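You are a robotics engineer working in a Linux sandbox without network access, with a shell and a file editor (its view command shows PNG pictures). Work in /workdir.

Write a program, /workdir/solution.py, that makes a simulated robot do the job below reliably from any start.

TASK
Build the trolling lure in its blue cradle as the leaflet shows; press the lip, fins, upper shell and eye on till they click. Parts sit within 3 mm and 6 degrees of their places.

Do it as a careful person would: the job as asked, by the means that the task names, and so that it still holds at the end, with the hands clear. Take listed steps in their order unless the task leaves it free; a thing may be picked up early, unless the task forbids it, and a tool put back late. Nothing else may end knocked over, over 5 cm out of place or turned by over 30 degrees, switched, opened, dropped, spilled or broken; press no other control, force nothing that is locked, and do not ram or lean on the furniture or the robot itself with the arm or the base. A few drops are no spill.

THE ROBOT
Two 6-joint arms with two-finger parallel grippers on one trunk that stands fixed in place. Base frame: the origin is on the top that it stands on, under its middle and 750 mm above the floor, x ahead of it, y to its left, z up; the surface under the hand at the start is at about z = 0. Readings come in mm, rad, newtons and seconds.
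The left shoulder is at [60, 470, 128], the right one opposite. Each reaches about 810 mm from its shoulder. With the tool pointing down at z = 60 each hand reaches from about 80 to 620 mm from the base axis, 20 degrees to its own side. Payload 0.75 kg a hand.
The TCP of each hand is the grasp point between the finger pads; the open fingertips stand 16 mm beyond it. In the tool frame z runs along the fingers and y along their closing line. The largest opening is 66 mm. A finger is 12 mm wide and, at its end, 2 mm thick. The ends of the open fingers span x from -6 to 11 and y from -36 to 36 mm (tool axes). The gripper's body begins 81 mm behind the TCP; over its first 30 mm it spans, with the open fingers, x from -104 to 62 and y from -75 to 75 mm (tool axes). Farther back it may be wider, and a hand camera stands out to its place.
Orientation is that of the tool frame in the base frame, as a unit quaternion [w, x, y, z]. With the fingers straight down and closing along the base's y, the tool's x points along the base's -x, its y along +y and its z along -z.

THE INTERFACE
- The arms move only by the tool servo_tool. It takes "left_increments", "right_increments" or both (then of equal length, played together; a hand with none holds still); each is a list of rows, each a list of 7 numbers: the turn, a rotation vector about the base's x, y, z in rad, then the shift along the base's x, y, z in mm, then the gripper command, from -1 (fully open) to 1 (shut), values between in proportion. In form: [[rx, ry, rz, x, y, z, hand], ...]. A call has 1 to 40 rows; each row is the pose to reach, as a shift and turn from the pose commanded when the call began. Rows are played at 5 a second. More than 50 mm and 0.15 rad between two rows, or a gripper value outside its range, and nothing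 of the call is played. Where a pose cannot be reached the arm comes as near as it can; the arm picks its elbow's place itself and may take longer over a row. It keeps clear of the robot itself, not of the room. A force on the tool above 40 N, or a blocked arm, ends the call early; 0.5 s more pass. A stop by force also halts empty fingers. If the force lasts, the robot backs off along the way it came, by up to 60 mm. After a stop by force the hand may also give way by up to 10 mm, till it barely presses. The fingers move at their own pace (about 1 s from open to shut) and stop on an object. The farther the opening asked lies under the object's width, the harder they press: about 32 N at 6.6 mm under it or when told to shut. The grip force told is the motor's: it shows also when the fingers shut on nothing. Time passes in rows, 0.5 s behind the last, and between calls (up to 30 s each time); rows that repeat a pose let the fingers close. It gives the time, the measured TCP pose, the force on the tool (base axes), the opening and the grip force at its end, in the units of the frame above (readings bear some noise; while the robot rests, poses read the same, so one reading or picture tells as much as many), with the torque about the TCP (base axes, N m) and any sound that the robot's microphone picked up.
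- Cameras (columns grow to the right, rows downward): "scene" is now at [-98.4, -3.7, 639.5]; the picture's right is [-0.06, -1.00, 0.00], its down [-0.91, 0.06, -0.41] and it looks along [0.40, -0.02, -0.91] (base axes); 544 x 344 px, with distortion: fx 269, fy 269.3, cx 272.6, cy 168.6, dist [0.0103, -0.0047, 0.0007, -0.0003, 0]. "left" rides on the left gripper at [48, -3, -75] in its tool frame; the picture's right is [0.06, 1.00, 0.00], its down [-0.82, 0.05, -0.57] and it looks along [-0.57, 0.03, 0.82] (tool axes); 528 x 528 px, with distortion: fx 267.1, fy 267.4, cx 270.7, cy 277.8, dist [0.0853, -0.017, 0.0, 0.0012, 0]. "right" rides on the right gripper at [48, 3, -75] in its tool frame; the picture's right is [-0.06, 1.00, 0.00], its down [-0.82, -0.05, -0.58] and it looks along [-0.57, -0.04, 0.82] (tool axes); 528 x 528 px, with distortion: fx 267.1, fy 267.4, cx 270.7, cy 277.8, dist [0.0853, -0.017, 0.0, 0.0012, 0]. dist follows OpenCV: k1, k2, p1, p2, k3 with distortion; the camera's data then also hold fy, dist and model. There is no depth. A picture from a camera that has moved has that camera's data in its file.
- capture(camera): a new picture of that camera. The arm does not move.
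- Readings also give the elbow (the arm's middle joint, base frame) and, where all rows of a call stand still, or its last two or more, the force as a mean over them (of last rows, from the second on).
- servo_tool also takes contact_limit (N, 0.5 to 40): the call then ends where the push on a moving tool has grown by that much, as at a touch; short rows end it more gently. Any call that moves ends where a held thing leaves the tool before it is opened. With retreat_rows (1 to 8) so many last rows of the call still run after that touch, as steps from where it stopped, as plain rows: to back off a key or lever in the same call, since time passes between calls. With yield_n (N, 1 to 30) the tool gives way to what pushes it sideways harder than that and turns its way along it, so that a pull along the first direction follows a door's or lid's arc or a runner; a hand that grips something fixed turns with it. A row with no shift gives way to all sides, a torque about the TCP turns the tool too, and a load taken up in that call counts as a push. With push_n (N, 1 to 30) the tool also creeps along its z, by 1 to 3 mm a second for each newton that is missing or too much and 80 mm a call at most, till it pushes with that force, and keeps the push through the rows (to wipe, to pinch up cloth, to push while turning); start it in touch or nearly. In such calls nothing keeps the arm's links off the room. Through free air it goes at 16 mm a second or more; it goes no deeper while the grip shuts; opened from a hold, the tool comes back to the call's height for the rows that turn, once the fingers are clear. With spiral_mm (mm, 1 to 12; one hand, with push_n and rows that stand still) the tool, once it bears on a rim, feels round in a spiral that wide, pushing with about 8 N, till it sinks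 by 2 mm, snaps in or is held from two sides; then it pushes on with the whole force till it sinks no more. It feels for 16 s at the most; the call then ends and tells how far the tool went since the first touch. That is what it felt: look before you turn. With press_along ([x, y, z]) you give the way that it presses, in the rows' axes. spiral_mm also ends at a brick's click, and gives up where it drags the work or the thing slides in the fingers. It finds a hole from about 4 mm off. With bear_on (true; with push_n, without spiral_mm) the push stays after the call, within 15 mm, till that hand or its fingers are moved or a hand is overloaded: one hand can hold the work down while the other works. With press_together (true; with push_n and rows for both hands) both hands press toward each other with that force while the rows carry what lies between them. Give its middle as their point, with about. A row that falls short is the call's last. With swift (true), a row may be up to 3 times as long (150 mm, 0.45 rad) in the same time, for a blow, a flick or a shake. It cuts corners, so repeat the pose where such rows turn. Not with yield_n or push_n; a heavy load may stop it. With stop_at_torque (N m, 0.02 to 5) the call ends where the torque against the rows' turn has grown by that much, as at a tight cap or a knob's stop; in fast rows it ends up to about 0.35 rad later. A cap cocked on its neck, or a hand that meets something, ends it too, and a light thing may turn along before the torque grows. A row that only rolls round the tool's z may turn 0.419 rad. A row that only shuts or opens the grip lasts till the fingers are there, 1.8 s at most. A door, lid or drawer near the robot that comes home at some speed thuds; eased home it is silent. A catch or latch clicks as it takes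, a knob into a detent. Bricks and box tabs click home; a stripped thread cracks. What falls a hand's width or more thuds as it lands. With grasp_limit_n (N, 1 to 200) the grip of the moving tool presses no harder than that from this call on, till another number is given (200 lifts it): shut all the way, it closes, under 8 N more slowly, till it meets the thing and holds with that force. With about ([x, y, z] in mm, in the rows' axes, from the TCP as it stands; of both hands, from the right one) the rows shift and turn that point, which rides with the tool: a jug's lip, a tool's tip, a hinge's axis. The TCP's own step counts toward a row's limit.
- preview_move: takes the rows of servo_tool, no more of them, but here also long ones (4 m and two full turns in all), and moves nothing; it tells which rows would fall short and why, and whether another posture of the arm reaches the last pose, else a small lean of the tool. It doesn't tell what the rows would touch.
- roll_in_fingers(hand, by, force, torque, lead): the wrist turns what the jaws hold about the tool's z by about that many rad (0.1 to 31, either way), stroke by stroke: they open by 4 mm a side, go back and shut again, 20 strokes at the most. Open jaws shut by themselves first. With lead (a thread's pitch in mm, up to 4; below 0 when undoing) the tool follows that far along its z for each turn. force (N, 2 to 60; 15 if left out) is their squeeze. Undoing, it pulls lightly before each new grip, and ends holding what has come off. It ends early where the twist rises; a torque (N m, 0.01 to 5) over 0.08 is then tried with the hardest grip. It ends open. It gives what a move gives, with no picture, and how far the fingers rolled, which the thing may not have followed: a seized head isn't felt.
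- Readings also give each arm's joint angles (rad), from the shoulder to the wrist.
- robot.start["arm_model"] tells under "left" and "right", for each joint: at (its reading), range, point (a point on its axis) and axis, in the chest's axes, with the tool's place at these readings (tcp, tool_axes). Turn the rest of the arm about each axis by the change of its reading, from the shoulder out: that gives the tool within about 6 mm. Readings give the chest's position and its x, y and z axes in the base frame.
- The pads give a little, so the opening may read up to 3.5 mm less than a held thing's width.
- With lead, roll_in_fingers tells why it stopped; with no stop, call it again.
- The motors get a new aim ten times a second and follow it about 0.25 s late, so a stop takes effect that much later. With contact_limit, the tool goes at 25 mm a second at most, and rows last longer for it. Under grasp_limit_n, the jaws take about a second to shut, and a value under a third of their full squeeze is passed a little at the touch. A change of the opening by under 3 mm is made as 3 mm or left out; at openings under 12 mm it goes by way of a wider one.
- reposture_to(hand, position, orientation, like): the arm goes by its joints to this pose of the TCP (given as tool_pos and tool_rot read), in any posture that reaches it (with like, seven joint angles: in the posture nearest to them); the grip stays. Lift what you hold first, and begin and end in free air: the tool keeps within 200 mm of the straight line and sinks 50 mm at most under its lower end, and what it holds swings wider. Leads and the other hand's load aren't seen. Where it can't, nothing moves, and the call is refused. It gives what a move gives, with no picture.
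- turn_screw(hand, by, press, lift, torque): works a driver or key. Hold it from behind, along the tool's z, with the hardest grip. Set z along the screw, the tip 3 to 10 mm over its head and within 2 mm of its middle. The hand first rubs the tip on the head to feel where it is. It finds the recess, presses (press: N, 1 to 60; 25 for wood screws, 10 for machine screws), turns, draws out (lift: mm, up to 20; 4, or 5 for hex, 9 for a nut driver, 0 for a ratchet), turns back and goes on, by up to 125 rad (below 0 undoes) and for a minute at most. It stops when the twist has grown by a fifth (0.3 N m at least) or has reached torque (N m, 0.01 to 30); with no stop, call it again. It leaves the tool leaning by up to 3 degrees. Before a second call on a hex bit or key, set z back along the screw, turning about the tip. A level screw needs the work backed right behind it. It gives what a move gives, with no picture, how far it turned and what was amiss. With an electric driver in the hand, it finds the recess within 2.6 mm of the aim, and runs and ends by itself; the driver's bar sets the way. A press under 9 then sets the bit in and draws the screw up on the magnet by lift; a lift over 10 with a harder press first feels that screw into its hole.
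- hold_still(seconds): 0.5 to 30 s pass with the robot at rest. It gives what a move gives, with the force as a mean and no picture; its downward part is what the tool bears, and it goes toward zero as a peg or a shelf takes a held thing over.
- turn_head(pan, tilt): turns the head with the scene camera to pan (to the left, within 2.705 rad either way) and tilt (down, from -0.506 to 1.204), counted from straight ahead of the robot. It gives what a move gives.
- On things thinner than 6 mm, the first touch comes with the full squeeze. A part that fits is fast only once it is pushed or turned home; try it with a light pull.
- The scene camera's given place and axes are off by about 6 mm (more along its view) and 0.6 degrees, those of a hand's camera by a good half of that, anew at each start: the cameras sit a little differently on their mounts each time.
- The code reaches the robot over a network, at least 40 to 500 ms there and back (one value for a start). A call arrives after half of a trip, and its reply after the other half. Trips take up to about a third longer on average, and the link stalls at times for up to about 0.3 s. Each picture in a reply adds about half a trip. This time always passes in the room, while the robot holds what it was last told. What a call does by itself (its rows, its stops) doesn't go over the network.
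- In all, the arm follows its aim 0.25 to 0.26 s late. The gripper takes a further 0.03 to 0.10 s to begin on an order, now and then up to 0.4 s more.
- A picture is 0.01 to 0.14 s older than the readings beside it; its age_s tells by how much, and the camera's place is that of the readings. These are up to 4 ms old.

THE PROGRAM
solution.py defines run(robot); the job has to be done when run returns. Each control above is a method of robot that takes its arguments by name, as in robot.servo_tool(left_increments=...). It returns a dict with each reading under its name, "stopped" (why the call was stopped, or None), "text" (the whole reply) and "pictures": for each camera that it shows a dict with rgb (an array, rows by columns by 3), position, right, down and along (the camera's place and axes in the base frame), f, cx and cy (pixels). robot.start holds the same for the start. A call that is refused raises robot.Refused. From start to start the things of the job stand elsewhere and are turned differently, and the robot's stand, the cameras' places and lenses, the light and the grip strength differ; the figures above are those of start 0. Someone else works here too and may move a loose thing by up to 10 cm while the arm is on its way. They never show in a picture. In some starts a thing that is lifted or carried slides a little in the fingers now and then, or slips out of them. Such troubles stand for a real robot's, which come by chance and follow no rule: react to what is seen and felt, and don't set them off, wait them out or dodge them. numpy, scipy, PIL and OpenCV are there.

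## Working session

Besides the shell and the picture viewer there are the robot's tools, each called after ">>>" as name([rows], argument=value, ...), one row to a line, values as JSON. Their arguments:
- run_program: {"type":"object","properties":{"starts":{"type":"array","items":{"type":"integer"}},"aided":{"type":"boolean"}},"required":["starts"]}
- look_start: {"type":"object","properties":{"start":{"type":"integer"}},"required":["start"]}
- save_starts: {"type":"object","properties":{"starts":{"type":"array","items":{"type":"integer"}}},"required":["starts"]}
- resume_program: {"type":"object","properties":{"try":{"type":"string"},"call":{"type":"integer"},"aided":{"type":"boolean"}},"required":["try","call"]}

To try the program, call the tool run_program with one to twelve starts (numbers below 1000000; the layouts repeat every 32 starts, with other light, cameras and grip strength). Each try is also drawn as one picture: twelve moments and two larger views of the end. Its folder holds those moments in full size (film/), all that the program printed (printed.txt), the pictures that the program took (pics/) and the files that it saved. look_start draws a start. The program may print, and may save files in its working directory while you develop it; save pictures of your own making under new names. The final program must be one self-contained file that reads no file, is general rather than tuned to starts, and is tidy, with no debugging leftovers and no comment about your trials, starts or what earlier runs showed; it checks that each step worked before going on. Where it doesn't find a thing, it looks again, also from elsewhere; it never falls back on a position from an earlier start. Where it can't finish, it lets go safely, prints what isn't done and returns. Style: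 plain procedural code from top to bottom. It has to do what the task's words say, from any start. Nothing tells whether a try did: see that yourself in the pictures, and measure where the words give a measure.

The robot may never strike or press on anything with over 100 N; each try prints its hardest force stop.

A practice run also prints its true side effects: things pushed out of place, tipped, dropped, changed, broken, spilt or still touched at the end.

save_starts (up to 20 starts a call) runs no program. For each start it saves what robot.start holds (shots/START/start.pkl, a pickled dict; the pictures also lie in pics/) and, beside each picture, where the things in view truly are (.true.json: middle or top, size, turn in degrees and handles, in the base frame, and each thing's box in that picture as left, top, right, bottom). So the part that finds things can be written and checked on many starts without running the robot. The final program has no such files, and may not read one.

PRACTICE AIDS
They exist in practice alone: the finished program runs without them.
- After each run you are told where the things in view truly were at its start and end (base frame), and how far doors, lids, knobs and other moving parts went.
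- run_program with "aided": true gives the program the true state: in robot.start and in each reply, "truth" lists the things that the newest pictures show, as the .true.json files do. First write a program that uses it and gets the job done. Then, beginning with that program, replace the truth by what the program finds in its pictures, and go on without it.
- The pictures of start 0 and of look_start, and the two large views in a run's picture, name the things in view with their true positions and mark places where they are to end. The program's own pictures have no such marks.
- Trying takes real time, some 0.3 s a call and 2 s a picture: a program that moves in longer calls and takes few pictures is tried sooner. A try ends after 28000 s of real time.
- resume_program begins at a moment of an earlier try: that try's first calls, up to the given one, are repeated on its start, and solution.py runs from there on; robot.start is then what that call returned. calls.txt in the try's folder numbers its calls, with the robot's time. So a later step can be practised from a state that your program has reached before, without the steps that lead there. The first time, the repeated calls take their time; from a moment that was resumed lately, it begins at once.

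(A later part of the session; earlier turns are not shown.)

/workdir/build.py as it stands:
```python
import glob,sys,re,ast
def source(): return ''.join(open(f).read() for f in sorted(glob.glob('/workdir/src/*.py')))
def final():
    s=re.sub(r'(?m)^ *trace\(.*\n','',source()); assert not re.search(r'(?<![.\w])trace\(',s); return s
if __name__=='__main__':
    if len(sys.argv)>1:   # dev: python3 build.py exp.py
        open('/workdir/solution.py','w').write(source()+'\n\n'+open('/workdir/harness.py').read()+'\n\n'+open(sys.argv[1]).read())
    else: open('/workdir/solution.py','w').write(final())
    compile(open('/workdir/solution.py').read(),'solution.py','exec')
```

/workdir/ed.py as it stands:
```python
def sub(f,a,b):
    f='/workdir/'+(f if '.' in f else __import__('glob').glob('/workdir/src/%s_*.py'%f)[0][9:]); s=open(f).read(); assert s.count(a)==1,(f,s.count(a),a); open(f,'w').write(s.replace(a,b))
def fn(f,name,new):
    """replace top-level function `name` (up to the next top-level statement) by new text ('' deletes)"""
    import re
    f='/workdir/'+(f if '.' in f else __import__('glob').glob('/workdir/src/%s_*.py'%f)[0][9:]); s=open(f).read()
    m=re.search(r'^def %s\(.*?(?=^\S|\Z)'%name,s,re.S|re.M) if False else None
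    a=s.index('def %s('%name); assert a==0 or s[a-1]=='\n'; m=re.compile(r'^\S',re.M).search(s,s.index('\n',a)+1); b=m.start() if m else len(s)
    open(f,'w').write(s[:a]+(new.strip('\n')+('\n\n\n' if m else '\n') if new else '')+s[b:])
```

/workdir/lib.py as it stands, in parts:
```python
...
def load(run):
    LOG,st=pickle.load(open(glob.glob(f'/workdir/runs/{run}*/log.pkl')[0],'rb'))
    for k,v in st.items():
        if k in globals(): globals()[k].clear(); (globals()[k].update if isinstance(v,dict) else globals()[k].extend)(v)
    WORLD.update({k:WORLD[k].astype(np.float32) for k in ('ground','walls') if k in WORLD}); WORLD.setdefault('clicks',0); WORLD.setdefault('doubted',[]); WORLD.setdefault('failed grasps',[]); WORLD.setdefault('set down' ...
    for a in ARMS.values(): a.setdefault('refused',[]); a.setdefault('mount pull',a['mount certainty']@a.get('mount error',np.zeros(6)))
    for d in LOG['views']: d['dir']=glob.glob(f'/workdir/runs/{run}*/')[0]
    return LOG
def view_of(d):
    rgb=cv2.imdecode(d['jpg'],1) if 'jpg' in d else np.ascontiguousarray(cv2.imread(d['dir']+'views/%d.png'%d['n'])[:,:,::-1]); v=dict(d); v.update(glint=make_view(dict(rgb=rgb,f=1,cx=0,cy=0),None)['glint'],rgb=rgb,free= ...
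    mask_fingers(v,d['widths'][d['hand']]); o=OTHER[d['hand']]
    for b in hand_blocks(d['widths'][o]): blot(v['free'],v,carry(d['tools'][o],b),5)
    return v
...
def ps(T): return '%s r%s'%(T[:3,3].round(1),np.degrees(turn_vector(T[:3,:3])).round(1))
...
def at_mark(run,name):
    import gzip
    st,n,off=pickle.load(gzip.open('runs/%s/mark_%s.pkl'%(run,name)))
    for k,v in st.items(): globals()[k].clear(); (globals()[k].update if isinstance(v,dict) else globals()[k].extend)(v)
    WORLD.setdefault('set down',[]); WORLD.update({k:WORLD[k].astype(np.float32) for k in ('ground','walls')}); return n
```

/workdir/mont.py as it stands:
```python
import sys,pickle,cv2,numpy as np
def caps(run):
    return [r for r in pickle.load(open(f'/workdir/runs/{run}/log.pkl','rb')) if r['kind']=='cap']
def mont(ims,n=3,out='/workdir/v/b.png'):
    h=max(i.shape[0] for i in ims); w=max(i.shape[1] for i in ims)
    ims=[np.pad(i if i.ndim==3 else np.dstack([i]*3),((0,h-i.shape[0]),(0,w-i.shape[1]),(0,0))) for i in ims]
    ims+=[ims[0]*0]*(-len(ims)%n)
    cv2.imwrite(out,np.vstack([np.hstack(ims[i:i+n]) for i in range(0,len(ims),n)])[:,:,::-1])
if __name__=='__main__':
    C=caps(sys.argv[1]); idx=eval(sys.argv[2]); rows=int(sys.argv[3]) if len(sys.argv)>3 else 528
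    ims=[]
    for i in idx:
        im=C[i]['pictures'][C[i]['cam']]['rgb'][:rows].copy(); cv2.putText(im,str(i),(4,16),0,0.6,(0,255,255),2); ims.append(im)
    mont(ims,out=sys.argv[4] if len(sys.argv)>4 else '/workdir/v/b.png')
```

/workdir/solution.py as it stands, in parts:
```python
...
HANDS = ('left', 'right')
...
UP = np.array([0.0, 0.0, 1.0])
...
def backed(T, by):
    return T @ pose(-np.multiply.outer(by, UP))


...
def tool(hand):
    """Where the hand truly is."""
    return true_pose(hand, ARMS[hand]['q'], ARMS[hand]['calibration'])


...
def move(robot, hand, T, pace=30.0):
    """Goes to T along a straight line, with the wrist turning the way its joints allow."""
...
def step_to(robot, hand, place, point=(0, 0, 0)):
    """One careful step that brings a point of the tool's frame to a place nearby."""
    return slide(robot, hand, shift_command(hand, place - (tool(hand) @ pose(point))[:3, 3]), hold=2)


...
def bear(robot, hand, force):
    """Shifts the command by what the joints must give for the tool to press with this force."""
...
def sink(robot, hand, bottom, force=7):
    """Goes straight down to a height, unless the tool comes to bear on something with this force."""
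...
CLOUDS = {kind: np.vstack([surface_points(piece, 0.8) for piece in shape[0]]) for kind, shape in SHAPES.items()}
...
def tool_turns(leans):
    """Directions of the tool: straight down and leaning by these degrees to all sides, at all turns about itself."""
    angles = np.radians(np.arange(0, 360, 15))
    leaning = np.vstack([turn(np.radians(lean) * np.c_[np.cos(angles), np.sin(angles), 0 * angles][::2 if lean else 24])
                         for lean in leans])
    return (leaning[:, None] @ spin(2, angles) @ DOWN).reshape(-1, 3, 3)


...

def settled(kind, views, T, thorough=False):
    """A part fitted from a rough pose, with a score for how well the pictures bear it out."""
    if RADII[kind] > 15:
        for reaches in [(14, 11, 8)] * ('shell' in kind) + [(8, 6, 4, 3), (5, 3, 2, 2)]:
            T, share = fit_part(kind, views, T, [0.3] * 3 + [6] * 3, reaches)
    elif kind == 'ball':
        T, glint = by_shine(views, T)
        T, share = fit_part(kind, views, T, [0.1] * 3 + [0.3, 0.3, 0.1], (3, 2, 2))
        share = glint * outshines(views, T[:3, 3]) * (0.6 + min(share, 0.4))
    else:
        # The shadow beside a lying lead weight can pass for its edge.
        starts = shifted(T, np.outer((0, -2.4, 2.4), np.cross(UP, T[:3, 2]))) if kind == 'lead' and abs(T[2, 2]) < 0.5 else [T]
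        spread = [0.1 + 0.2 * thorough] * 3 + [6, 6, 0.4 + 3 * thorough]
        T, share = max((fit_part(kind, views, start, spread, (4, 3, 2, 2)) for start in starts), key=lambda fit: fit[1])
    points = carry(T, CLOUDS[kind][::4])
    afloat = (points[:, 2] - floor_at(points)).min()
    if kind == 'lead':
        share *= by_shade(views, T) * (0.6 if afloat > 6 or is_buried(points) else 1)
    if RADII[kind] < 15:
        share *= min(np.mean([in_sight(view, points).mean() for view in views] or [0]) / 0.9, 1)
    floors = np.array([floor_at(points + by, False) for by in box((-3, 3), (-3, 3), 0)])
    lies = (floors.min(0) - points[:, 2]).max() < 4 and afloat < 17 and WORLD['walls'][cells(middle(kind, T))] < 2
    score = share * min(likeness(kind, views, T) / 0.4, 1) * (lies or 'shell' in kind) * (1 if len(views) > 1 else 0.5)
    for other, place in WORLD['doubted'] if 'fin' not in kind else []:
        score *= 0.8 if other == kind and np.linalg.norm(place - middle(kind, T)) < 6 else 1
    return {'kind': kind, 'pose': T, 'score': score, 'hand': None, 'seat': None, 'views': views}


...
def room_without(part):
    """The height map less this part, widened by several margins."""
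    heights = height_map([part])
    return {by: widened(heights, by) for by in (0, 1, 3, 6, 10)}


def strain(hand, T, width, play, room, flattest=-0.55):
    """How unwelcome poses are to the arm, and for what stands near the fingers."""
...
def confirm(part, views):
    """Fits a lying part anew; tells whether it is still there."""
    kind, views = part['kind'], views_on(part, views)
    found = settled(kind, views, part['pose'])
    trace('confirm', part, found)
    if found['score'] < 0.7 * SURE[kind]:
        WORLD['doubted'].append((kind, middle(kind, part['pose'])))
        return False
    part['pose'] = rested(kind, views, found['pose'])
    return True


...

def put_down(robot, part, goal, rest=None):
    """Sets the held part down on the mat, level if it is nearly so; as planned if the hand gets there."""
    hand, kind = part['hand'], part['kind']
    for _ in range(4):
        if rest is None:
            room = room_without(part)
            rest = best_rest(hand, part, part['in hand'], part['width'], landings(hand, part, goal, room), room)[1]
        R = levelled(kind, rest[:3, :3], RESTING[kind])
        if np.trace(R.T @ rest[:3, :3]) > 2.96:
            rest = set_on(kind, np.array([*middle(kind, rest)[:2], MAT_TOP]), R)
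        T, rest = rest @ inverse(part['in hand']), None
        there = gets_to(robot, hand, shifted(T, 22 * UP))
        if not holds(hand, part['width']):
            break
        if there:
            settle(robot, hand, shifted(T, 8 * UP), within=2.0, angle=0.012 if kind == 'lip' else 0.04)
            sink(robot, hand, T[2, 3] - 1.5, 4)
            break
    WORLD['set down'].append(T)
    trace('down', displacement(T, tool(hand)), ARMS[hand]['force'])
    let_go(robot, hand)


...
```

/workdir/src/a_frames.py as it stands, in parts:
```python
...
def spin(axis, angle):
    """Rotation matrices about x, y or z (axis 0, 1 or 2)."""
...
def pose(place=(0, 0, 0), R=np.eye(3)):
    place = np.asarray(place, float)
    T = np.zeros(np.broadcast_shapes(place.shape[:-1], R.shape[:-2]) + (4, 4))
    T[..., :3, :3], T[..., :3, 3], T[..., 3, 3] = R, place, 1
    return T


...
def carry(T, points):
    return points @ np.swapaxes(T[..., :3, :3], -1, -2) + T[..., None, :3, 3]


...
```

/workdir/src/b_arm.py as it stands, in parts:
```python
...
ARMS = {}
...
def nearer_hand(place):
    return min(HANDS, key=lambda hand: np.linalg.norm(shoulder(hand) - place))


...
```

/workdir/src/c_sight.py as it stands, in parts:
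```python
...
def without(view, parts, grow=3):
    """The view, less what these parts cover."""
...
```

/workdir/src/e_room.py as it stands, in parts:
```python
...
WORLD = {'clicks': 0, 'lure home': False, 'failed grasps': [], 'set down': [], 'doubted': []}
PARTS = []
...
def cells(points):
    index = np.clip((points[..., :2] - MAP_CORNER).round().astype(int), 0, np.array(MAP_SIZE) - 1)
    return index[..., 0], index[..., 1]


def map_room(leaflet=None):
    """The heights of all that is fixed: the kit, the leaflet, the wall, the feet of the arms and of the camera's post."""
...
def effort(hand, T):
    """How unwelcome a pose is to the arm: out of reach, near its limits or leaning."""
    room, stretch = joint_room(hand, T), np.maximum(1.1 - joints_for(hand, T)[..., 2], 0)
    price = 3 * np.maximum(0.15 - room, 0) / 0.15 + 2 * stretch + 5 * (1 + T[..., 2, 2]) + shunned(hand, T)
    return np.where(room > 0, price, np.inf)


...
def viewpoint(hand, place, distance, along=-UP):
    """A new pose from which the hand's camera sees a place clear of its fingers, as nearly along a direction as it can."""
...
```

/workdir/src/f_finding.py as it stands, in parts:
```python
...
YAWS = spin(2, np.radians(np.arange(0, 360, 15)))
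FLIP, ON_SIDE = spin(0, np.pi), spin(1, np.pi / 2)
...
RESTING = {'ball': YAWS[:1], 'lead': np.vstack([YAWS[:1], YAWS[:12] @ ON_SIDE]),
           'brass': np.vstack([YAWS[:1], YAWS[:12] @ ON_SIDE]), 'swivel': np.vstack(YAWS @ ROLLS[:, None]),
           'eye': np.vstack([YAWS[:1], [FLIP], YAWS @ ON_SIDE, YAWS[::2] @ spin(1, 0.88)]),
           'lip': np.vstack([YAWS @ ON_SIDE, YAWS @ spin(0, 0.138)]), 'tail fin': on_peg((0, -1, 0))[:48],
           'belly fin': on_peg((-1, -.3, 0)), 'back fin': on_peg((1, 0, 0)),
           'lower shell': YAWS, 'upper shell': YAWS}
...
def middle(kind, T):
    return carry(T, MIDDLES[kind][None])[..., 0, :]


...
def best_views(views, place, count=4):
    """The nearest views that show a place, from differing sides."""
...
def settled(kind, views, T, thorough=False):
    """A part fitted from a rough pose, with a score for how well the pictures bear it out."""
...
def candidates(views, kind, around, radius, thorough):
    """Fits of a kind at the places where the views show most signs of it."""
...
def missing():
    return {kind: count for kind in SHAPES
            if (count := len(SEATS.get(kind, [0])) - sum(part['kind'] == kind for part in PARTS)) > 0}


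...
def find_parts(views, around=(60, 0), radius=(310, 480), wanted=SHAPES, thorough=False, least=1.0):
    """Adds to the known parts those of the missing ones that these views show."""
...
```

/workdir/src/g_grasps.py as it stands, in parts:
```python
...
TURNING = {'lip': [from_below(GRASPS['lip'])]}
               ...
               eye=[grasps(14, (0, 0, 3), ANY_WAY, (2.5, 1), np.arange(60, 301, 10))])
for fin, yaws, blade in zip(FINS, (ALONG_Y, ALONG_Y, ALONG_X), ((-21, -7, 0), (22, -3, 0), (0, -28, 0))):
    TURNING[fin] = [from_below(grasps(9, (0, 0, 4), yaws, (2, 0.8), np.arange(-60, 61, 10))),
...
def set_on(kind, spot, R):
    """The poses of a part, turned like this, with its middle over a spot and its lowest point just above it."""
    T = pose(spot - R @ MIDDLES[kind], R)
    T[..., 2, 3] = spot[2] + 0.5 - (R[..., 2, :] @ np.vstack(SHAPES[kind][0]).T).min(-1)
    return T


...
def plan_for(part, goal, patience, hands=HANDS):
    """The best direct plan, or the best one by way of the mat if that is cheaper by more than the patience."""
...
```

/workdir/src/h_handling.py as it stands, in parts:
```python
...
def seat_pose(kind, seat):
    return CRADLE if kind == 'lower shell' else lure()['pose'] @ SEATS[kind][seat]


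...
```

>>> resume_program(try="042_start131", call=789, aided=false)

```text
start 131: the program ran to its end; ended at 1548 s after 133 calls; force stops 0; side effects: none; picture: runs/043_start131/film.png
truly, at the start (base frame, mm): lower lure shell middle [418.0, 129.0, 24.0], turned -90.0 degrees; lead ballast weight middle [239.0, 266.0, 21.0], turned -90.0 degrees; lead ballast weight middle [166.0, 194.0, 11.0], turned 41.0 degrees; brass ballast weight middle [353.0, 268.0, 20.0], turned 116.0 degrees; brass ballast weight middle [194.0, 236.0, 20.0], turned -23.0 degrees; rattle ball middle [207.0, 152.0, 16.0], turned -69.0 degrees; rattle ball middle [326.0, 220.0, 24.0], turned -90.0 degrees; rattle ball middle [349.0, 169.0, 16.0], turned -19.0 degrees; hook swivel middle [340.0, 88.0, 23.0], turned -90.0 degrees; hook swivel middle [340.0, 26.0, 23.0], turned -90.0 degrees; hook swivel middle [340.0, -36.0, 23.0], turned -90.0 degrees; diving lip middle [346.0, -133.0, 31.0], turned -130.0 degrees; tail fin middle [221.0, -272.0, 24.0], turned 144.0 degrees; back fin middle [312.0, -307.0, 14.0], turned 81.0 degrees; belly fin middle [164.0, -141.0, 9.0], turned -128.0 degrees; upper lure shell middle [418.0, -140.0, 30.0], turned -90.0 degrees
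truly, at the end (base frame, mm): lower lure shell middle [246.0, 1.0, 34.0], turned -90.0 degrees; hook swivel middle [247.0, 103.0, 44.0], turned 91.0 degrees; hook swivel middle [223.0, 65.0, 44.0], turned -179.0 degrees; diving lip middle [221.0, 103.0, 44.0], turned -90.0 degrees; tail fin middle [246.0, -113.0, 44.0], turned -89.0 degrees; back fin middle [274.0, -26.0, 44.0], turned -89.0 degrees; belly fin middle [227.0, -80.0, 44.0], turned -90.0 degrees; upper lure shell middle [246.0, 1.0, 54.0], turned -90.0 degrees; lure eye middle [251.0, 81.0, 62.0], turned -21.0 degrees; paint box middle [399.0, -690.0, 8.0], turned -175.0 degrees; lure cradle middle [246.0, 3.0, 26.0], turned -90.0 degrees; lure work board middle [318.0, 0.0, 15.0], turned -90.0 degrees; steel parts dish middle [579.0, 600.0, 21.0], turned 90.0 degrees
calls 922 pics 28 sim t 1548 real 308 cpu 12
```

>>> resume_program(try="042_start128", call=587, aided=false)

```text
start 128: the program ran to its end; ended at 1217 s after 137 calls; force stops 0; side effects: none; picture: runs/044_start128/film.png
truly, at the start (base frame, mm): lower lure shell middle [318.0, 79.0, 24.0], turned -90.0 degrees; lead ballast weight middle [79.0, 189.0, 21.0], turned -161.0 degrees; lead ballast weight middle [77.0, 232.0, 21.0], turned 12.0 degrees; brass ballast weight middle [266.0, 190.0, 20.0], turned 122.0 degrees; brass ballast weight middle [257.0, 248.0, 20.0], turned -20.0 degrees; rattle ball middle [246.0, 99.0, 16.0], turned -28.0 degrees; rattle ball middle [275.0, -48.0, 16.0], turned -9.0 degrees; hook swivel middle [240.0, 38.0, 23.0], turned -90.0 degrees; hook swivel middle [240.0, -24.0, 23.0], turned -90.0 degrees; hook swivel middle [240.0, -86.0, 23.0], turned -90.0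 degrees; diving lip middle [205.0, -220.0, 26.0], turned 158.0 degrees; tail fin middle [74.0, -274.0, 12.0], turned 28.0 degrees; back fin middle [239.0, -281.0, 22.0], turned -172.0 degrees; belly fin middle [52.0, -129.0, 4.0], turned 143.0 degrees; upper lure shell middle [318.0, -190.0, 30.0], turned -90.0 degrees; lure eye middle [193.0, -399.0, 7.0], turned 156.0 degrees
truly, at the end (base frame, mm): lower lure shell middle [146.0, -48.0, 35.0], turned -90.0 degrees; lead ballast weight middle [136.0, -8.0, 44.0], turned -153.0 degrees; lead ballast weight middle [136.0, -32.0, 44.0], turned 10.0 degrees; brass ballast weight middle [137.0, -56.0, 44.0], turned 93.0 degrees; brass ballast weight middle [139.0, -78.0, 44.0], turned -51.0 degrees; rattle ball middle [156.0, -39.0, 44.0], turned -17.0 degrees; rattle ball middle [156.0, 13.0, 44.0], turned -44.0 degrees; rattle ball middle [156.0, -13.0, 44.0], turned 47.0 degrees; hook swivel middle [147.0, 54.0, 44.0], turned 90.0 degrees; hook swivel middle [123.0, 16.0, 44.0], turned 179.0 degrees; hook swivel middle [129.0, -100.0, 44.0], turned 180.0 degrees; diving lip middle [121.0, 54.0, 44.0], turned -89.0 degrees; tail fin middle [74.0, -274.0, 12.0], turned 28.0 degrees; back fin middle [239.0, -281.0, 22.0], turned -172.0 degrees; belly fin middle [127.0, -129.0, 44.0], turned -91.0 degrees; upper lure shell middle [318.0, -190.0, 30.0], turned -90.0 degrees
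calls 724 pics 24 sim t 1217 real 473 cpu 25
```

```bash
cd /workdir && python3 sm.py 04[34]_ | cut -c1-300; grep -E 'wiggle| low | down ' runs/043_start131/trace.txt runs/044_start128/trace.txt | cut -c1-170; python3 sm.py 042_ '.' odd | grep -vE '^(128 .*belly|133 .*eye|136 .*lead 1|132 .*ball|131 .*(upper|eye))' | cut -c1-230
```

```text
131 789 upper shell 0: s.89611495 s.65 s.55 s.60 s.48 s.48 s.73 s.7879636 s.75603604 s.73 R0.3 w52.4@817 mmmmm h1.4 p21 <snap> p24
131 879 eye 0: R2.3 w12.4@894 mm h0.8 p12 <snap> p15
128 587 belly fin 0: Rr59. w7.6@609 {down [-0.2 -1.5 -0.8] r[-1.6 0.8 0.2] [ 0.9 0} Rr60. w7.6@637 {down [ 0.7 2.5 -0.8] r[ 0. 0.2 -0.4] [ 1.32 1} Rr54. w7.9@668 {down [1. 0.6 0.6] r[ 1.8 -0.6 0.8] [-2.09 0.5} S R3.6 w7.6@697 mm h0.9 p15 <snap> p18
runs/043_start131/trace.txt:868 low [0.73 0.18 1.42] [1.3 0.1 9. ]
runs/043_start131/trace.txt:912 low [-0.18 0.22 0.83] [3.2 8.5 2.5]
runs/044_start128/trace.txt:615 down [-0.2 -1.5 -0.8] r[-1.6 0.8 0.2] [ 0.9 0.29 10.5 ]
runs/044_start128/trace.txt:646 down [ 0.7 2.5 -0.8] r[ 0. 0.2 -0.4] [ 1.32 1.78 11.7 ]
runs/044_start128/trace.txt:677 down [1. 0.6 0.6] r[ 1.8 -0.6 0.8] [-2.09 0.52 8. ]
runs/044_start128/trace.txt:712 low [-0.06 0.1 0.92] [ 1.3 -0.02 7.5 ]
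128 509 lip 0: R1.6 w1.8@524 mmm h7.2 <stoppedinrow3(> f0.5 p24 s.44 POKE0.6 p18 <snap> p21
129 537 lip 0: L1.9 w1.8@556 mm h1.0 p24 s.62 POKE1.3 p12 <snap> p15
129 607 belly fin 0: R0.8 w7.4@623 mmmm h1.4 p18 <snap> p21
129 778 upper shell 0: R0.8 w52.7@795 mmmmm h5.9 p21 <snap> p24
130 68 lower shell 0: L0.9 w51.7@82 mmmmm h0.6
130 171 lead 1: L0.8 w11.4@186 mm h9.4 <stoppedinrow3(> f-0.8 s.68
130 498 swivel 2: R1.5 w7.2@517 mmm <stoppedinrow4(> h2.6 {LOST swivel@[-88.1 -50.3 46.6] s0.76} s.56
130 549 lip 0: R2.0 w1.9@562 mm h7.3 <stoppedinrow3(> f-0.4
130 695 tail fin 0: R0.3 w8.0@718 mm h1.7 p21 <snap> p24 <pop> s.68 POKE0.8 p21 <snap> p24 s.57 s.51 s.53 s.49 s.47 s.91 s.91 s.72 s.91 s.72
131 68 lower shell 0: L1.0 w51.8@83 mmmmm h0.3
131 241 brass 0: L0.3 w9.4@261 mm h8.4 <[-0.6,-0.8,-0.> f0.3 s.48
132 68 lower shell 0: L0.9 w51.7@84 mmmmm h1.3
132 183 lead 1: L0.8 c.25 S L0.0 w11.4@209 mmm h2.5 s.60
133 147 lead 1: L0.1 w11.5@160 mmmm h0.1 s.62
133 497 swivel 2: R2.0 w8.4@514 mmmm h1.2 s.45
133 691 tail fin 0: R0.5 w7.6@709 mm h2.4 p24 s.71 POKE0.5 p21 <snap> p24 s.48 s.62 s.67 s.43 s.45 s.71 s.12 s.76 s.91 s.87 s.71
134 526 swivel 2: R2.2 w8.5@547 mmmmm h0.8 s.52
134 598 lip 0: R1.5 w1.8@613 mmmmm h6.8 <stoppedinrow3(> f-0.4 <snap>
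134 708 back fin 0: R9.4 w7.6@725 {down [-0.7 -1.6 0.4] r[-0.7 0.3 0.3] [1.88 2.} R0.7 w7.6@754 mm h1.0 p21 <snap> p24
135 228 brass 1: Lr16. w9.5@250 {down [-0.8 0.9 -0.8] r[0.4 0.3 0.1] [-5.1 4.8} L0.1 w9.5@288 mm h9.4 <stoppedinrow3(> f0.1 s.52
135 561 lip 0: L5.0 w1.7@580 mm h6.7 <stoppedinrow3(> f1.4 p24 s.70 POKE0.8 p15 <snap> p18
135 634 belly fin 0: R1.3 c.23 R1.9 w7.5@660 mm h1.7 p15 <snap> p18
135 755 tail fin 0: R0.1 w7.5@773 mmmm h1.4 p21 <snap> p24 s.61 s.57 s.49 s.58 s.91 s.91 s.91 s.72 s.73 s.57
135 827 upper shell 0: R1.8 w53.0@843 mmmm h5.1 p24 s.69 POKE0.2 p30 s.70 POKE-0.1 p21 <snap> p24
135 940 eye 0: R4.2 w12.6@960 mmmmm h1.1 p15 <snap> p18 {park both} {escape left [ 0. 60. 0.]}
136 110 lead 0: R0.2 w11.6@131 <stoppedinrow9(> {LOST lead@[-92.5 52.9 92.4] s0.91} S L0.7 w11.6@158 mm h1.6 s.61
137 68 lower shell 0: L0.8 w51.9@84 mmmmm h2.1
137 265 brass 1: Lr42. w9.6@280 {down [ 0. 2.6 -1.9] r[ 0.7 -0. -0.2] [-2.5 4.} L4.9 w9.3@313 mm h1.3 s.60
137 573 lip 0: L2.4 w1.8@590 mm h6.5 <stoppedinrow3(> f0.9 p18 <snap> p21 <pop> s.60 POKE0.7 p15 <snap> p18
137 797 upper shell 0: R0.8 w52.5@817 mm h10.2 <stoppedinrow3(> f1.8 p21 <snap> p24
139 68 lower shell 0: L5.4 w51.7@84 m {swing -0.24} m {swing -0.15} m {swing -0.17} m {swing -0.16} m h1.5
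139 216 lead 1: Linf SSS L1.0 w11.6@245 mm h0.6 s.80
139 608 lip 0: R1.5 w2.0@630 mmmmm h1.4 p15 <snap> p18
139 730 back fin 0: R0.8 w7.5@743 mmmm h-0.1 p24 s.59 POKE1.1 p21 <snap> p24
139 856 upper shell 0: R0.1 w52.4@873 mm h6.1 p24 s.73 POKE-0.6 p24 <snap> p27
141 68 lower shell 0: L0.9 w51.9@83 mmmmm h1.8
141 176 lead 1: S L0.0 w11.3@239 mm h0.5 s.70
141 598 lip 0: SSSSSSSS {park both}
```

```bash
cd /workdir && cat > t104.py <<'E'
exec(open('lib.py').read())
L=load('042_start136'); at_mark('042_start136','lead1')
W=WORLD['walls'].copy(); map_room(); WORLD['walls']=np.maximum(np.where(W==12,0,W), 40*(WORLD['walls']==40)).astype(np.float32)
print(ARMS['left']['base'][:3,3],[p['kind'] for p in PARTS if p['seat'] is None and p['kind']=='lead'])
PARTS[:]=[p for p in PARTS if not(p['kind']=='lead' and p['seat'] is None)]
for kind,R in (('lead',spin(2,np.radians(58))@ON_SIDE),('ball',np.eye(3))):
  for b in ((45,-28),(54,0),(20,-52),(100,-370),(60,-350)):
    spot=carry(ARMS['left']['base'],np.array([[*b,0.]]))[0]; spot[2]=0
    part=dict(kind=kind,pose=set_on(kind,spot,R),seat=None,hand=None); PARTS.append(part)
    p=plan_for(part,seat_pose(kind,1),9); print(kind,b,round(p['price'],1),p['hand'],p['tool'][:3,2],p['rest'] is not None, WORLD['walls'][cells(spot)]); PARTS.pop()
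for y in (50,145,240,335):
    pl=np.array([ARMS['left']['base'][0,3]+80,-y,10]); T=viewpoint(nearer_hand(pl),pl,163); print(pl,nearer_hand(pl),None if T is None else (T[:3,3].round(),T[:3,2],effort(nearer_hand(pl),T).round(1)))
E
python3 t104.py
```

```text
[-305.   93.    0.] ['lead']
lead (45, -28) 23.4 right [-0.34 -0.55 -0.77] False 0.0
lead (54, 0) 6.3 left [-0.34 -0.55 -0.77] False 0.0
lead (20, -52) 3.6 right [ 0.34  0.55 -0.77] False 0.0
lead (100, -370) inf left [-0.34 -0.55 -0.77] False 25.0
lead (60, -350) inf left [-0.34 -0.55 -0.77] False 0.0
ball (45, -28) 0.9 right [-0.22  0.14 -0.97] False 0.0
ball (54, 0) 1.0 right [-0.26 -0.02 -0.97] False 0.0
ball (20, -52) 2.4 right [-0.27  0.28 -0.92] False 0.0
ball (100, -370) inf left [ 0.77  0.   -0.64] False 25.0
ball (60, -350) inf left [ 0.77  0.   -0.64] False 0.0
[-225.  -50.   10.] right (array([-211.,  -82.,   74.]), array([-0.13,  0.22, -0.97]), np.float64(0.2))
[-225. -145.   10.] right (array([-197., -165.,   74.]), array([-0.22,  0.13, -0.97]), np.float64(0.2))
[-225. -240.   10.] right (array([-179., -223.,   63.]), array([-0.43, -0.25, -0.87]), np.float64(0.7))
[-225. -335.   10.] right (array([-170., -307.,   48.]), array([-0.61, -0.35, -0.71]), np.float64(36.5))
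```

```bash
cd /workdir && cat > t105.py <<'E'
# survey regression: re-run the part finding on logged survey views, compare with what the run had found
exec(open('lib.py').read())
for run in sys.argv[1:]:
    L=load(run); at_mark(run,'lower shell0'); old=[dict(p) for p in PARTS]; PARTS[:]=[]; t0=time.time()
    V=[view_of(d) for d in L['views'] if d['tag']=='survey' and d['widths'][d['hand']]>60]
    find_parts(V); find_parts(V,thorough=True)
    near=lambda p,Q:any(q['kind']==p['kind'] and np.linalg.norm(middle(q['kind'],q['pose'])-middle(p['kind'],p['pose']))<6 for q in Q)
    f=lambda p:'%s%s%.2f'%(p['kind'],middle(p['kind'],p['pose']).round(),p['score'])
    print(run,'missing',missing(),'new',[f(p) for p in PARTS if not near(p,old)],'gone',[f(p) for p in old if not near(p,PARTS)],'%.0fs'%(time.time()-t0),flush=True)
E
(python3 t105.py 042_start141 042_start139 042_start136 > o1.txt 2>&1 & python3 t105.py 042_start132 042_start128 037_start26 > o2.txt 2>&1; wait); cat o1.txt o2.txt
```

```text
042_start141 missing {'lead': 1} new ['lip[ 10. -87.  12.]0.81'] gone [] 55s
042_start139 missing {} new ['lead[ 87. 267.  21.]0.48'] gone ['lead[153. 215.   7.]0.56'] 56s
042_start136 missing {} new [] gone [] 52s
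042_start132 missing {} new [] gone [] 42s
042_start128 missing {'lead': 1} new [] gone ['lead[-139.  239.   21.]0.62'] 58s
037_start26 missing {} new ['lip[ -43. -223.   12.]0.85'] gone [] 53s
```

```bash
cd /workdir && cat > t106.py <<'E'
exec(open('lib.py').read())
run='042_start128'; L=load(run); at_mark(run,'lower shell0'); old=[dict(p) for p in PARTS]
V=[view_of(d) for d in L['views'] if d['tag']=='survey' and d['widths'][d['hand']]>60]
p=[p for p in PARTS if p['kind']=='lead' and p['pose'][0,3]<-130 and abs(p['pose'][1,3]-239)<4][0]; PARTS[:]=[q for q in PARTS if q is not p]
print([(q['kind'],q['pose'][:3,3].round()) for q in PARTS if q['kind']=='lead'])
clear=[without(v,PARTS,3) for v in V]; near=best_views(clear,p['pose'][:3,3]); s=settled('lead',near,p['pose']); print(s['score'],ps(s['pose']))
C=candidates(V,'lead',(60,0),(310,480),False); print(['%s%.2f'%(c['pose'][:3,3].round(),c['score']) for c in sorted(C,key=lambda c:-c['score'])[:8]])
print(['%s%.2f'%(c['pose'][:3,3].round(),c['score']) for c in C if np.linalg.norm(c['pose'][:3,3]-p['pose'][:3,3])<25])
E
python3 t106.py; sed -i 's/for b in .*/for b in ((-273,72),(-264,100),(-298,48)):/; s/spot=carry.*/spot=np.array([*b,0.])/' t104.py; python3 t104.py | head -7; grep -m3 -E 'lead' runs/042_start128/trace.txt | cut -c1-150; grep -A3 '===== lead 1' runs/042_start128/trace.txt runs/042_start139/trace.txt | cut -c1-150
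```

```text
[('lead', array([-141.,  282.,   21.]))]
0.6206825525211698 [-139.1  239.2   21. ] r[ 0.1 -0.1  7. ]
['[-139.  239.   21.]0.62', '[-62. 434.  11.]0.26', '[-63. 443.   7.]0.25', '[356. 393.  11.]0.22', '[ 159. -152.    7.]0.21', '[104.  30.  17.]0.21', '[-61. 459.   7.]0.20', '[-62. 448.  11.]0.20']
['[-139.  239.   21.]0.62', '[-140.  239.   17.]0.15', '[-130.  234.   21.]0.14', '[-136.  231.   17.]0.09']
[-305.   93.    0.] ['lead']
lead (-273, 72) inf left [-0.34 -0.55 -0.77] False 0.0
lead (-264, 100) 8.9 left [-0.34 -0.55 -0.77] False 0.0
lead (-298, 48) 7.5 right [ 0.34  0.55 -0.77] False 0.0
ball (-273, 72) 5.9 right [-0.48  0.13 -0.87] False 0.0
ball (-264, 100) 4.0 right [-0.5   0.   -0.87] False 0.0
ball (-298, 48) 3.9 right [-0.4   0.35 -0.85] False 0.0
112 ===== lead 0
112 MARK lead0 216
112 plan left lead@[-139.1 239.2 21. ] s0.62 False 0.21
runs/042_start128/trace.txt:146 ===== lead 1
runs/042_start128/trace.txt-146 MARK lead1 263
runs/042_start128/trace.txt-146 plan left lead@[-141. 282.2 21.1] s0.51 False 0.39
runs/042_start128/trace.txt-152 confirm lead@[-141. 282.2 21.1] s0.51 lead@[-140.9 282. 21.1] s0.62
--
runs/042_start139/trace.txt:216 ===== lead 1
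runs/042_start139/trace.txt-216 MARK lead1 387
runs/042_start139/trace.txt-216 plan left lead@[153.5 214.7 6.5] s0.56 False inf
runs/042_start139/trace.txt-222 search lead 2 False {'lead': 1}
```

```bash
cd /workdir && python3 - <<'E'
exec(open('ed.py').read())
sub('g',"""for fin, yaws, blade in""","""for round_part, length, centre in (('lead', 22, 0), ('brass', 20, 0), ('eye', 14.3, 2.15)):
    TURNING[round_part].append([(pose((0, 0, centre), spin(0, np.pi / 2)) @ pose((aside, 0, 2.5)), length, 2 + abs(aside))
                                for aside in (0, -3, 3)])
for fin, yaws, blade in""")
E
cat > t104.py <<'E'
exec(open('lib.py').read())
L=load('042_start136'); at_mark('042_start136','lead1')
W=WORLD['walls'].copy(); map_room(); WORLD['walls']=np.maximum(np.where(W==12,0,W), 40*(WORLD['walls']==40)).astype(np.float32)
PARTS[:]=[p for p in PARTS if not(p['kind']=='lead' and p['seat'] is None)]
for kind,r in (('lead',6.5),('brass',5.5),('eye',7),('ball',6)):
  for b,yaw in (((-273,72,0),58),((-145-r,20,0),90),((145+r,50,0),90),((-40,310+r,0),0),((-30.2+r,20,10),90),((-113.8-r,-30,10),90),((-41,-10,21.7),90),((-102,50,21.7),90)):
    part=dict(kind=kind,pose=set_on(kind,np.array(b,float),spin(2,np.radians(yaw))@ON_SIDE),seat=None,hand=None); PARTS.append(part)
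    p=plan_for(part,seat_pose(kind,0),9); print(kind,b,round(p['price'],1),p['hand'],p['width'],p['tool'][:3,2],p['rest'] is not None); PARTS.pop()
E
python3 t104.py
```

```text
lead (-273, 72, 0) 45.4 right 22 [-0.6   0.37 -0.71] True
lead (-151.5, 20, 0) 42.2 right 22 [ 0.26 -0.   -0.97] True
lead (151.5, 50, 0) 45.0 right 22 [ 0.26  0.   -0.97] True
lead (-40, 316.5, 0) 42.2 left 22 [-0.   -0.26 -0.97] True
lead (-23.7, 20, 10) 41.9 right 22 [-0.5  -0.   -0.87] True
lead (-120.3, -30, 10) 41.6 right 22 [ 0.5   0.   -0.87] True
lead (-41, -10, 21.7) 44.7 right 22 [-0.5   0.   -0.87] True
lead (-102, 50, 21.7) inf left 13 [-0.   -0.64 -0.77] False
brass (-273, 72, 0) 54.6 right 20 [-0.42  0.26 -0.87] True
brass (-150.5, 20, 0) 44.0 right 20 [ 0.  0. -1.] True
brass (150.5, 50, 0) 47.9 right 20 [ 0.26  0.   -0.97] True
brass (-40, 315.5, 0) 44.2 left 20 [ 0.   -0.26 -0.97] True
brass (-24.7, 20, 10) 44.0 right 20 [ 0.  0. -1.] True
brass (-119.3, -30, 10) 43.9 right 20 [ 0.  0. -1.] True
brass (-41, -10, 21.7) 47.2 right 20 [-0.26 -0.   -0.97] True
brass (-102, 50, 21.7) inf left 11 [-0.   -0.64 -0.77] False
eye (-273, 72, 0) 65.7 right 14.3 [-0.42  0.26 -0.87] True
eye (-152, 20, 0) 63.2 right 14.3 [ 0.26  0.   -0.97] True
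eye (152, 50, 0) 69.1 right 14.3 [ 0.5   0.   -0.87] True
eye (-40, 317, 0) 63.3 left 14.3 [ 0.   -0.26 -0.97] True
eye (-23.2, 20, 10) 62.1 right 14.3 [ 0.  0. -1.] True
eye (-120.8, -30, 10) 62.2 right 14.3 [ 0.26  0.   -0.97] True
eye (-41, -10, 21.7) 65.2 right 14.3 [-0.26  0.   -0.97] True
eye (-102, 50, 21.7) inf left 14 [-0.   -0.64 -0.77] False
ball (-273, 72, 0) inf left 12 [-0.34 -0.55 -0.77] False
ball (-151, 20, 0) inf left 12 [-0.   -0.64 -0.77] False
ball (151, 50, 0) inf left 12 [-0.   -0.64 -0.77] False
ball (-40, 316, 0) inf left 12 [-0.64  0.   -0.77] False
ball (-24.2, 20, 10) inf left 12 [-0.   -0.64 -0.77] False
ball (-119.8, -30, 10) inf left 12 [-0.   -0.64 -0.77] False
ball (-41, -10, 21.7) inf left 12 [-0.   -0.64 -0.77] False
ball (-102, 50, 21.7) inf left 12 [-0.   -0.64 -0.77] False
```

```bash
cd /workdir && cat > t104.py <<'E'
exec(open('lib.py').read())
L=load('042_start136'); at_mark('042_start136','lead1')
W=WORLD['walls'].copy(); map_room(); WORLD['walls']=np.maximum(np.where(W==12,0,W), 40*(WORLD['walls']==40)).astype(np.float32)
PARTS[:]=[p for p in PARTS if not(p['kind']=='lead' and p['seat'] is None)]
xl=np.argmax(WORLD['walls'][600:,700]>0)+150; print('leaflet at',xl)
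for kind,r,R in (('ball',6,np.eye(3)),('lead',6.5,np.eye(3)),('swivel',5,np.eye(3)),('swivel',5,YAWS[6]),('eye',7,FLIP),('lip',17.5,ON_SIDE),('belly fin',5,RESTING['belly fin'][24])):
  o=[]
  for b in ((-145-r,20,0),(145+r,50,0),(-40,310+r,0),(-30.2+r,20,10),(-113.8-r,-30,10),(-41,-10,21.7),(-45,-10,21.7),(xl+4-r,0,0),(8,-60,10),(-72,-60,44.2),(-72,30,44.2),(-140,-380,0),(-200,250,0),(280,300,0),(100,-480,0),(-305+180,93+470,0)):
    T=set_on(kind,np.array(b,float),R); T[2,3]-=.5
    part=dict(kind=kind,pose=T,seat=None,hand=None); PARTS.append(part)
    p=plan_for(part,seat_pose(kind,0),9); o.append('%d,%d:%.0f%s'%(*b[:2],p['price'],'r'*(p['rest'] is not None))); PARTS.pop()
  print(kind,*o,flush=True)
E
time python3 t104.py
```

```text
leaflet at 181
ball -151,20:5 151,50:9 -40,316:8 -24,20:4 -119,-30:4 -41,-10:18r -45,-10:inf 179,0:9 8,-60:0 -72,-60:0 -72,30:1 -140,-380:13 -200,250:1 280,300:3 100,-480:0 -125,563:5
lead -151,20:9r 151,50:10r -40,316:9r -23,20:9r -120,-30:9r -41,-10:20r -45,-10:inf 178,0:11r 8,-60:9r -72,-60:9r -72,30:9r -140,-380:18r -200,250:9r 280,300:11r 100,-480:9r -125,563:13r
swivel -150,20:46r 150,50:inf -40,315:inf -25,20:inf -118,-30:inf -41,-10:inf -45,-10:inf 180,0:inf 8,-60:0 -72,-60:0 -72,30:0 -140,-380:64r -200,250:1 280,300:15r 100,-480:0 -125,563:31r
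swivel -150,20:inf 150,50:5 -40,315:46r -25,20:0 -118,-30:inf -41,-10:0 -45,-10:1 180,0:inf 8,-60:inf -72,-60:0 -72,30:0 -140,-380:17r -200,250:1 280,300:inf 100,-480:0 -125,563:15r
eye -152,20:73r 152,50:77r -40,317:64r -23,20:64r -120,-30:63r -41,-10:68r -45,-10:inf 178,0:69r 8,-60:67r -72,-60:60r -72,30:61r -140,-380:67r -200,250:60r 280,300:60r 100,-480:60r -125,563:62r
lip -162,20:41r 162,50:inf -40,327:38r -12,20:16r -131,-30:44r -41,-10:inf -45,-10:inf 167,0:inf 8,-60:38r -72,-60:14r -72,30:15r -140,-380:55r -200,250:38r 280,300:inf 100,-480:14r -125,563:16r
belly fin -150,20:18 150,50:2 -40,315:11r -25,20:1 -118,-30:inf -41,-10:1 -45,-10:1 180,0:inf 8,-60:inf -72,-60:1 -72,30:1 -140,-380:16r -200,250:10r 280,300:inf 100,-480:1 -125,563:13r
real	1m41.758s
user	1m39.186s
sys	0m2.041s
```

```bash
cd /workdir && python3 - <<'E'
exec(open('ed.py').read())
sub('f','''    for other, place in WORLD['doubted'] if 'fin' not in kind else []:
        score *= 0.8 if other == kind and np.linalg.norm(place - middle(kind, T)) < 6 else 1
''','''    score *= 1 if 'fin' in kind else 0.8 ** doubts(kind, T)
''')
sub('f','''def settled(kind''','''def doubts(kind, T):
    """How often a part of this kind that seemed to be here could not be confirmed or taken."""
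    return sum(other == kind and np.linalg.norm(place - middle(kind, T)) < 6 for other, place in WORLD['doubted'])


def settled(kind''')
sub('h','''def put_down(robot''','''def draw_out(robot, part):
    """Draws a part that no grasp fits toward open ground, with the ends of the shut fingers on top of it."""
    points, room = carry(part['pose'], CLOUDS[part['kind']]), room_without(part)
    top = points[(points[:, 2] - np.linalg.norm((points - points.mean(0))[:, :2], axis=1)).argmax()]
    T, steps = pose(top + 3 * UP, tool_turns((0, 15, 30, 45))), 8 * YAWS[:, :, 0]
    prices = np.array([strain(hand, T, 2, 0, room) for hand in HANDS])
    blocked = sum(room[by][cells(points + count * steps[:, None])] > points[:, 2] for by, count in ((0, 1), (3, 2), (10, 3)))
    hand, T, step = HANDS[prices.min(1).argmin()], T[prices.min(0).argmin()], steps[blocked.sum(1).argmin()]
    trace('draw', part, prices.min(), step)
    if np.isfinite(prices.min()):
        ARMS[hand]['grip'] = 1.0
        if approach(robot, hand, T):
            for _ in range(3):
                sink(robot, hand, top[2] - 2.5, 4)
                step_to(robot, hand, tool(hand)[:3, 3] + step)
        bear(robot, hand, 0 * UP)
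        move(robot, hand, backed(tool(hand), 24), 6.0)


def put_down(robot''')
sub('i','''        else:
            WORLD['doubted'].append((kind, middle(kind, part['pose'])))
''','''        else:
            if doubts(kind, part['pose']):
                draw_out(robot, part)
            WORLD['doubted'].append((kind, middle(kind, part['pose'])))
''')
E
cat > t107.py <<'E'
exec(open('lib.py').read())
L=load('042_start136'); at_mark('042_start136','lead1')
def trace(*a): print(a[0],a[2:],end=' ')
approach=lambda r,h,T:print(h,T[:3,3].round(),T[:3,2]); bear=move=lambda *a:0
for kind,b,R in (('swivel',(-25,20,10),np.eye(3)),('swivel',(150,50,0),np.eye(3)),('lip',(162.5,50,0),ON_SIDE),('belly fin',(180,0,0),RESTING['belly fin'][24]),('ball',(-45,-10,21.7),np.eye(3))):
    part=dict(kind=kind,pose=set_on(kind,np.array(b,float),R),seat=None,hand=None); PARTS.append(part); print(kind,b,end=' '); draw_out(None,part); PARTS.pop(); print()
E
python3 t107.py | grep .; python3 -m pyflakes --version 2>/dev/null; python3 build.py && wc -l solution.py && python3 build.py exp2.py && rm -rf old/src_045 && cp -r src old/src_045; df -h /workdir | tail -1
```

```text
swivel (-25, 20, 10) draw (np.float64(0.0), array([6.93, 4.  , 0.  ])) right [-25.  14.  22.] [ 0.  0. -1.]
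swivel (150, 50, 0) draw (np.float64(0.44199103044532984), array([5.66, 5.66, 0.  ])) right [150.  44.  12.] [ 0.13  0.22 -0.97]
lip (162.5, 50, 0) draw (np.float64(0.6400810232882221), array([0., 8., 0.])) right [162.  53.   7.] [ 0.22  0.13 -0.97]
belly fin (180, 0, 0) draw (np.float64(3.2541925692510625), array([-6.93,  4.  ,  0.  ])) right [182.   3.  10.] [ 0.26 -0.   -0.97]
ball (-45, -10, 21.7) draw (np.float64(inf), array([8., 0., 0.])) 
2356 solution.py
/dev/vda        252G   21G   61G  26% /
```

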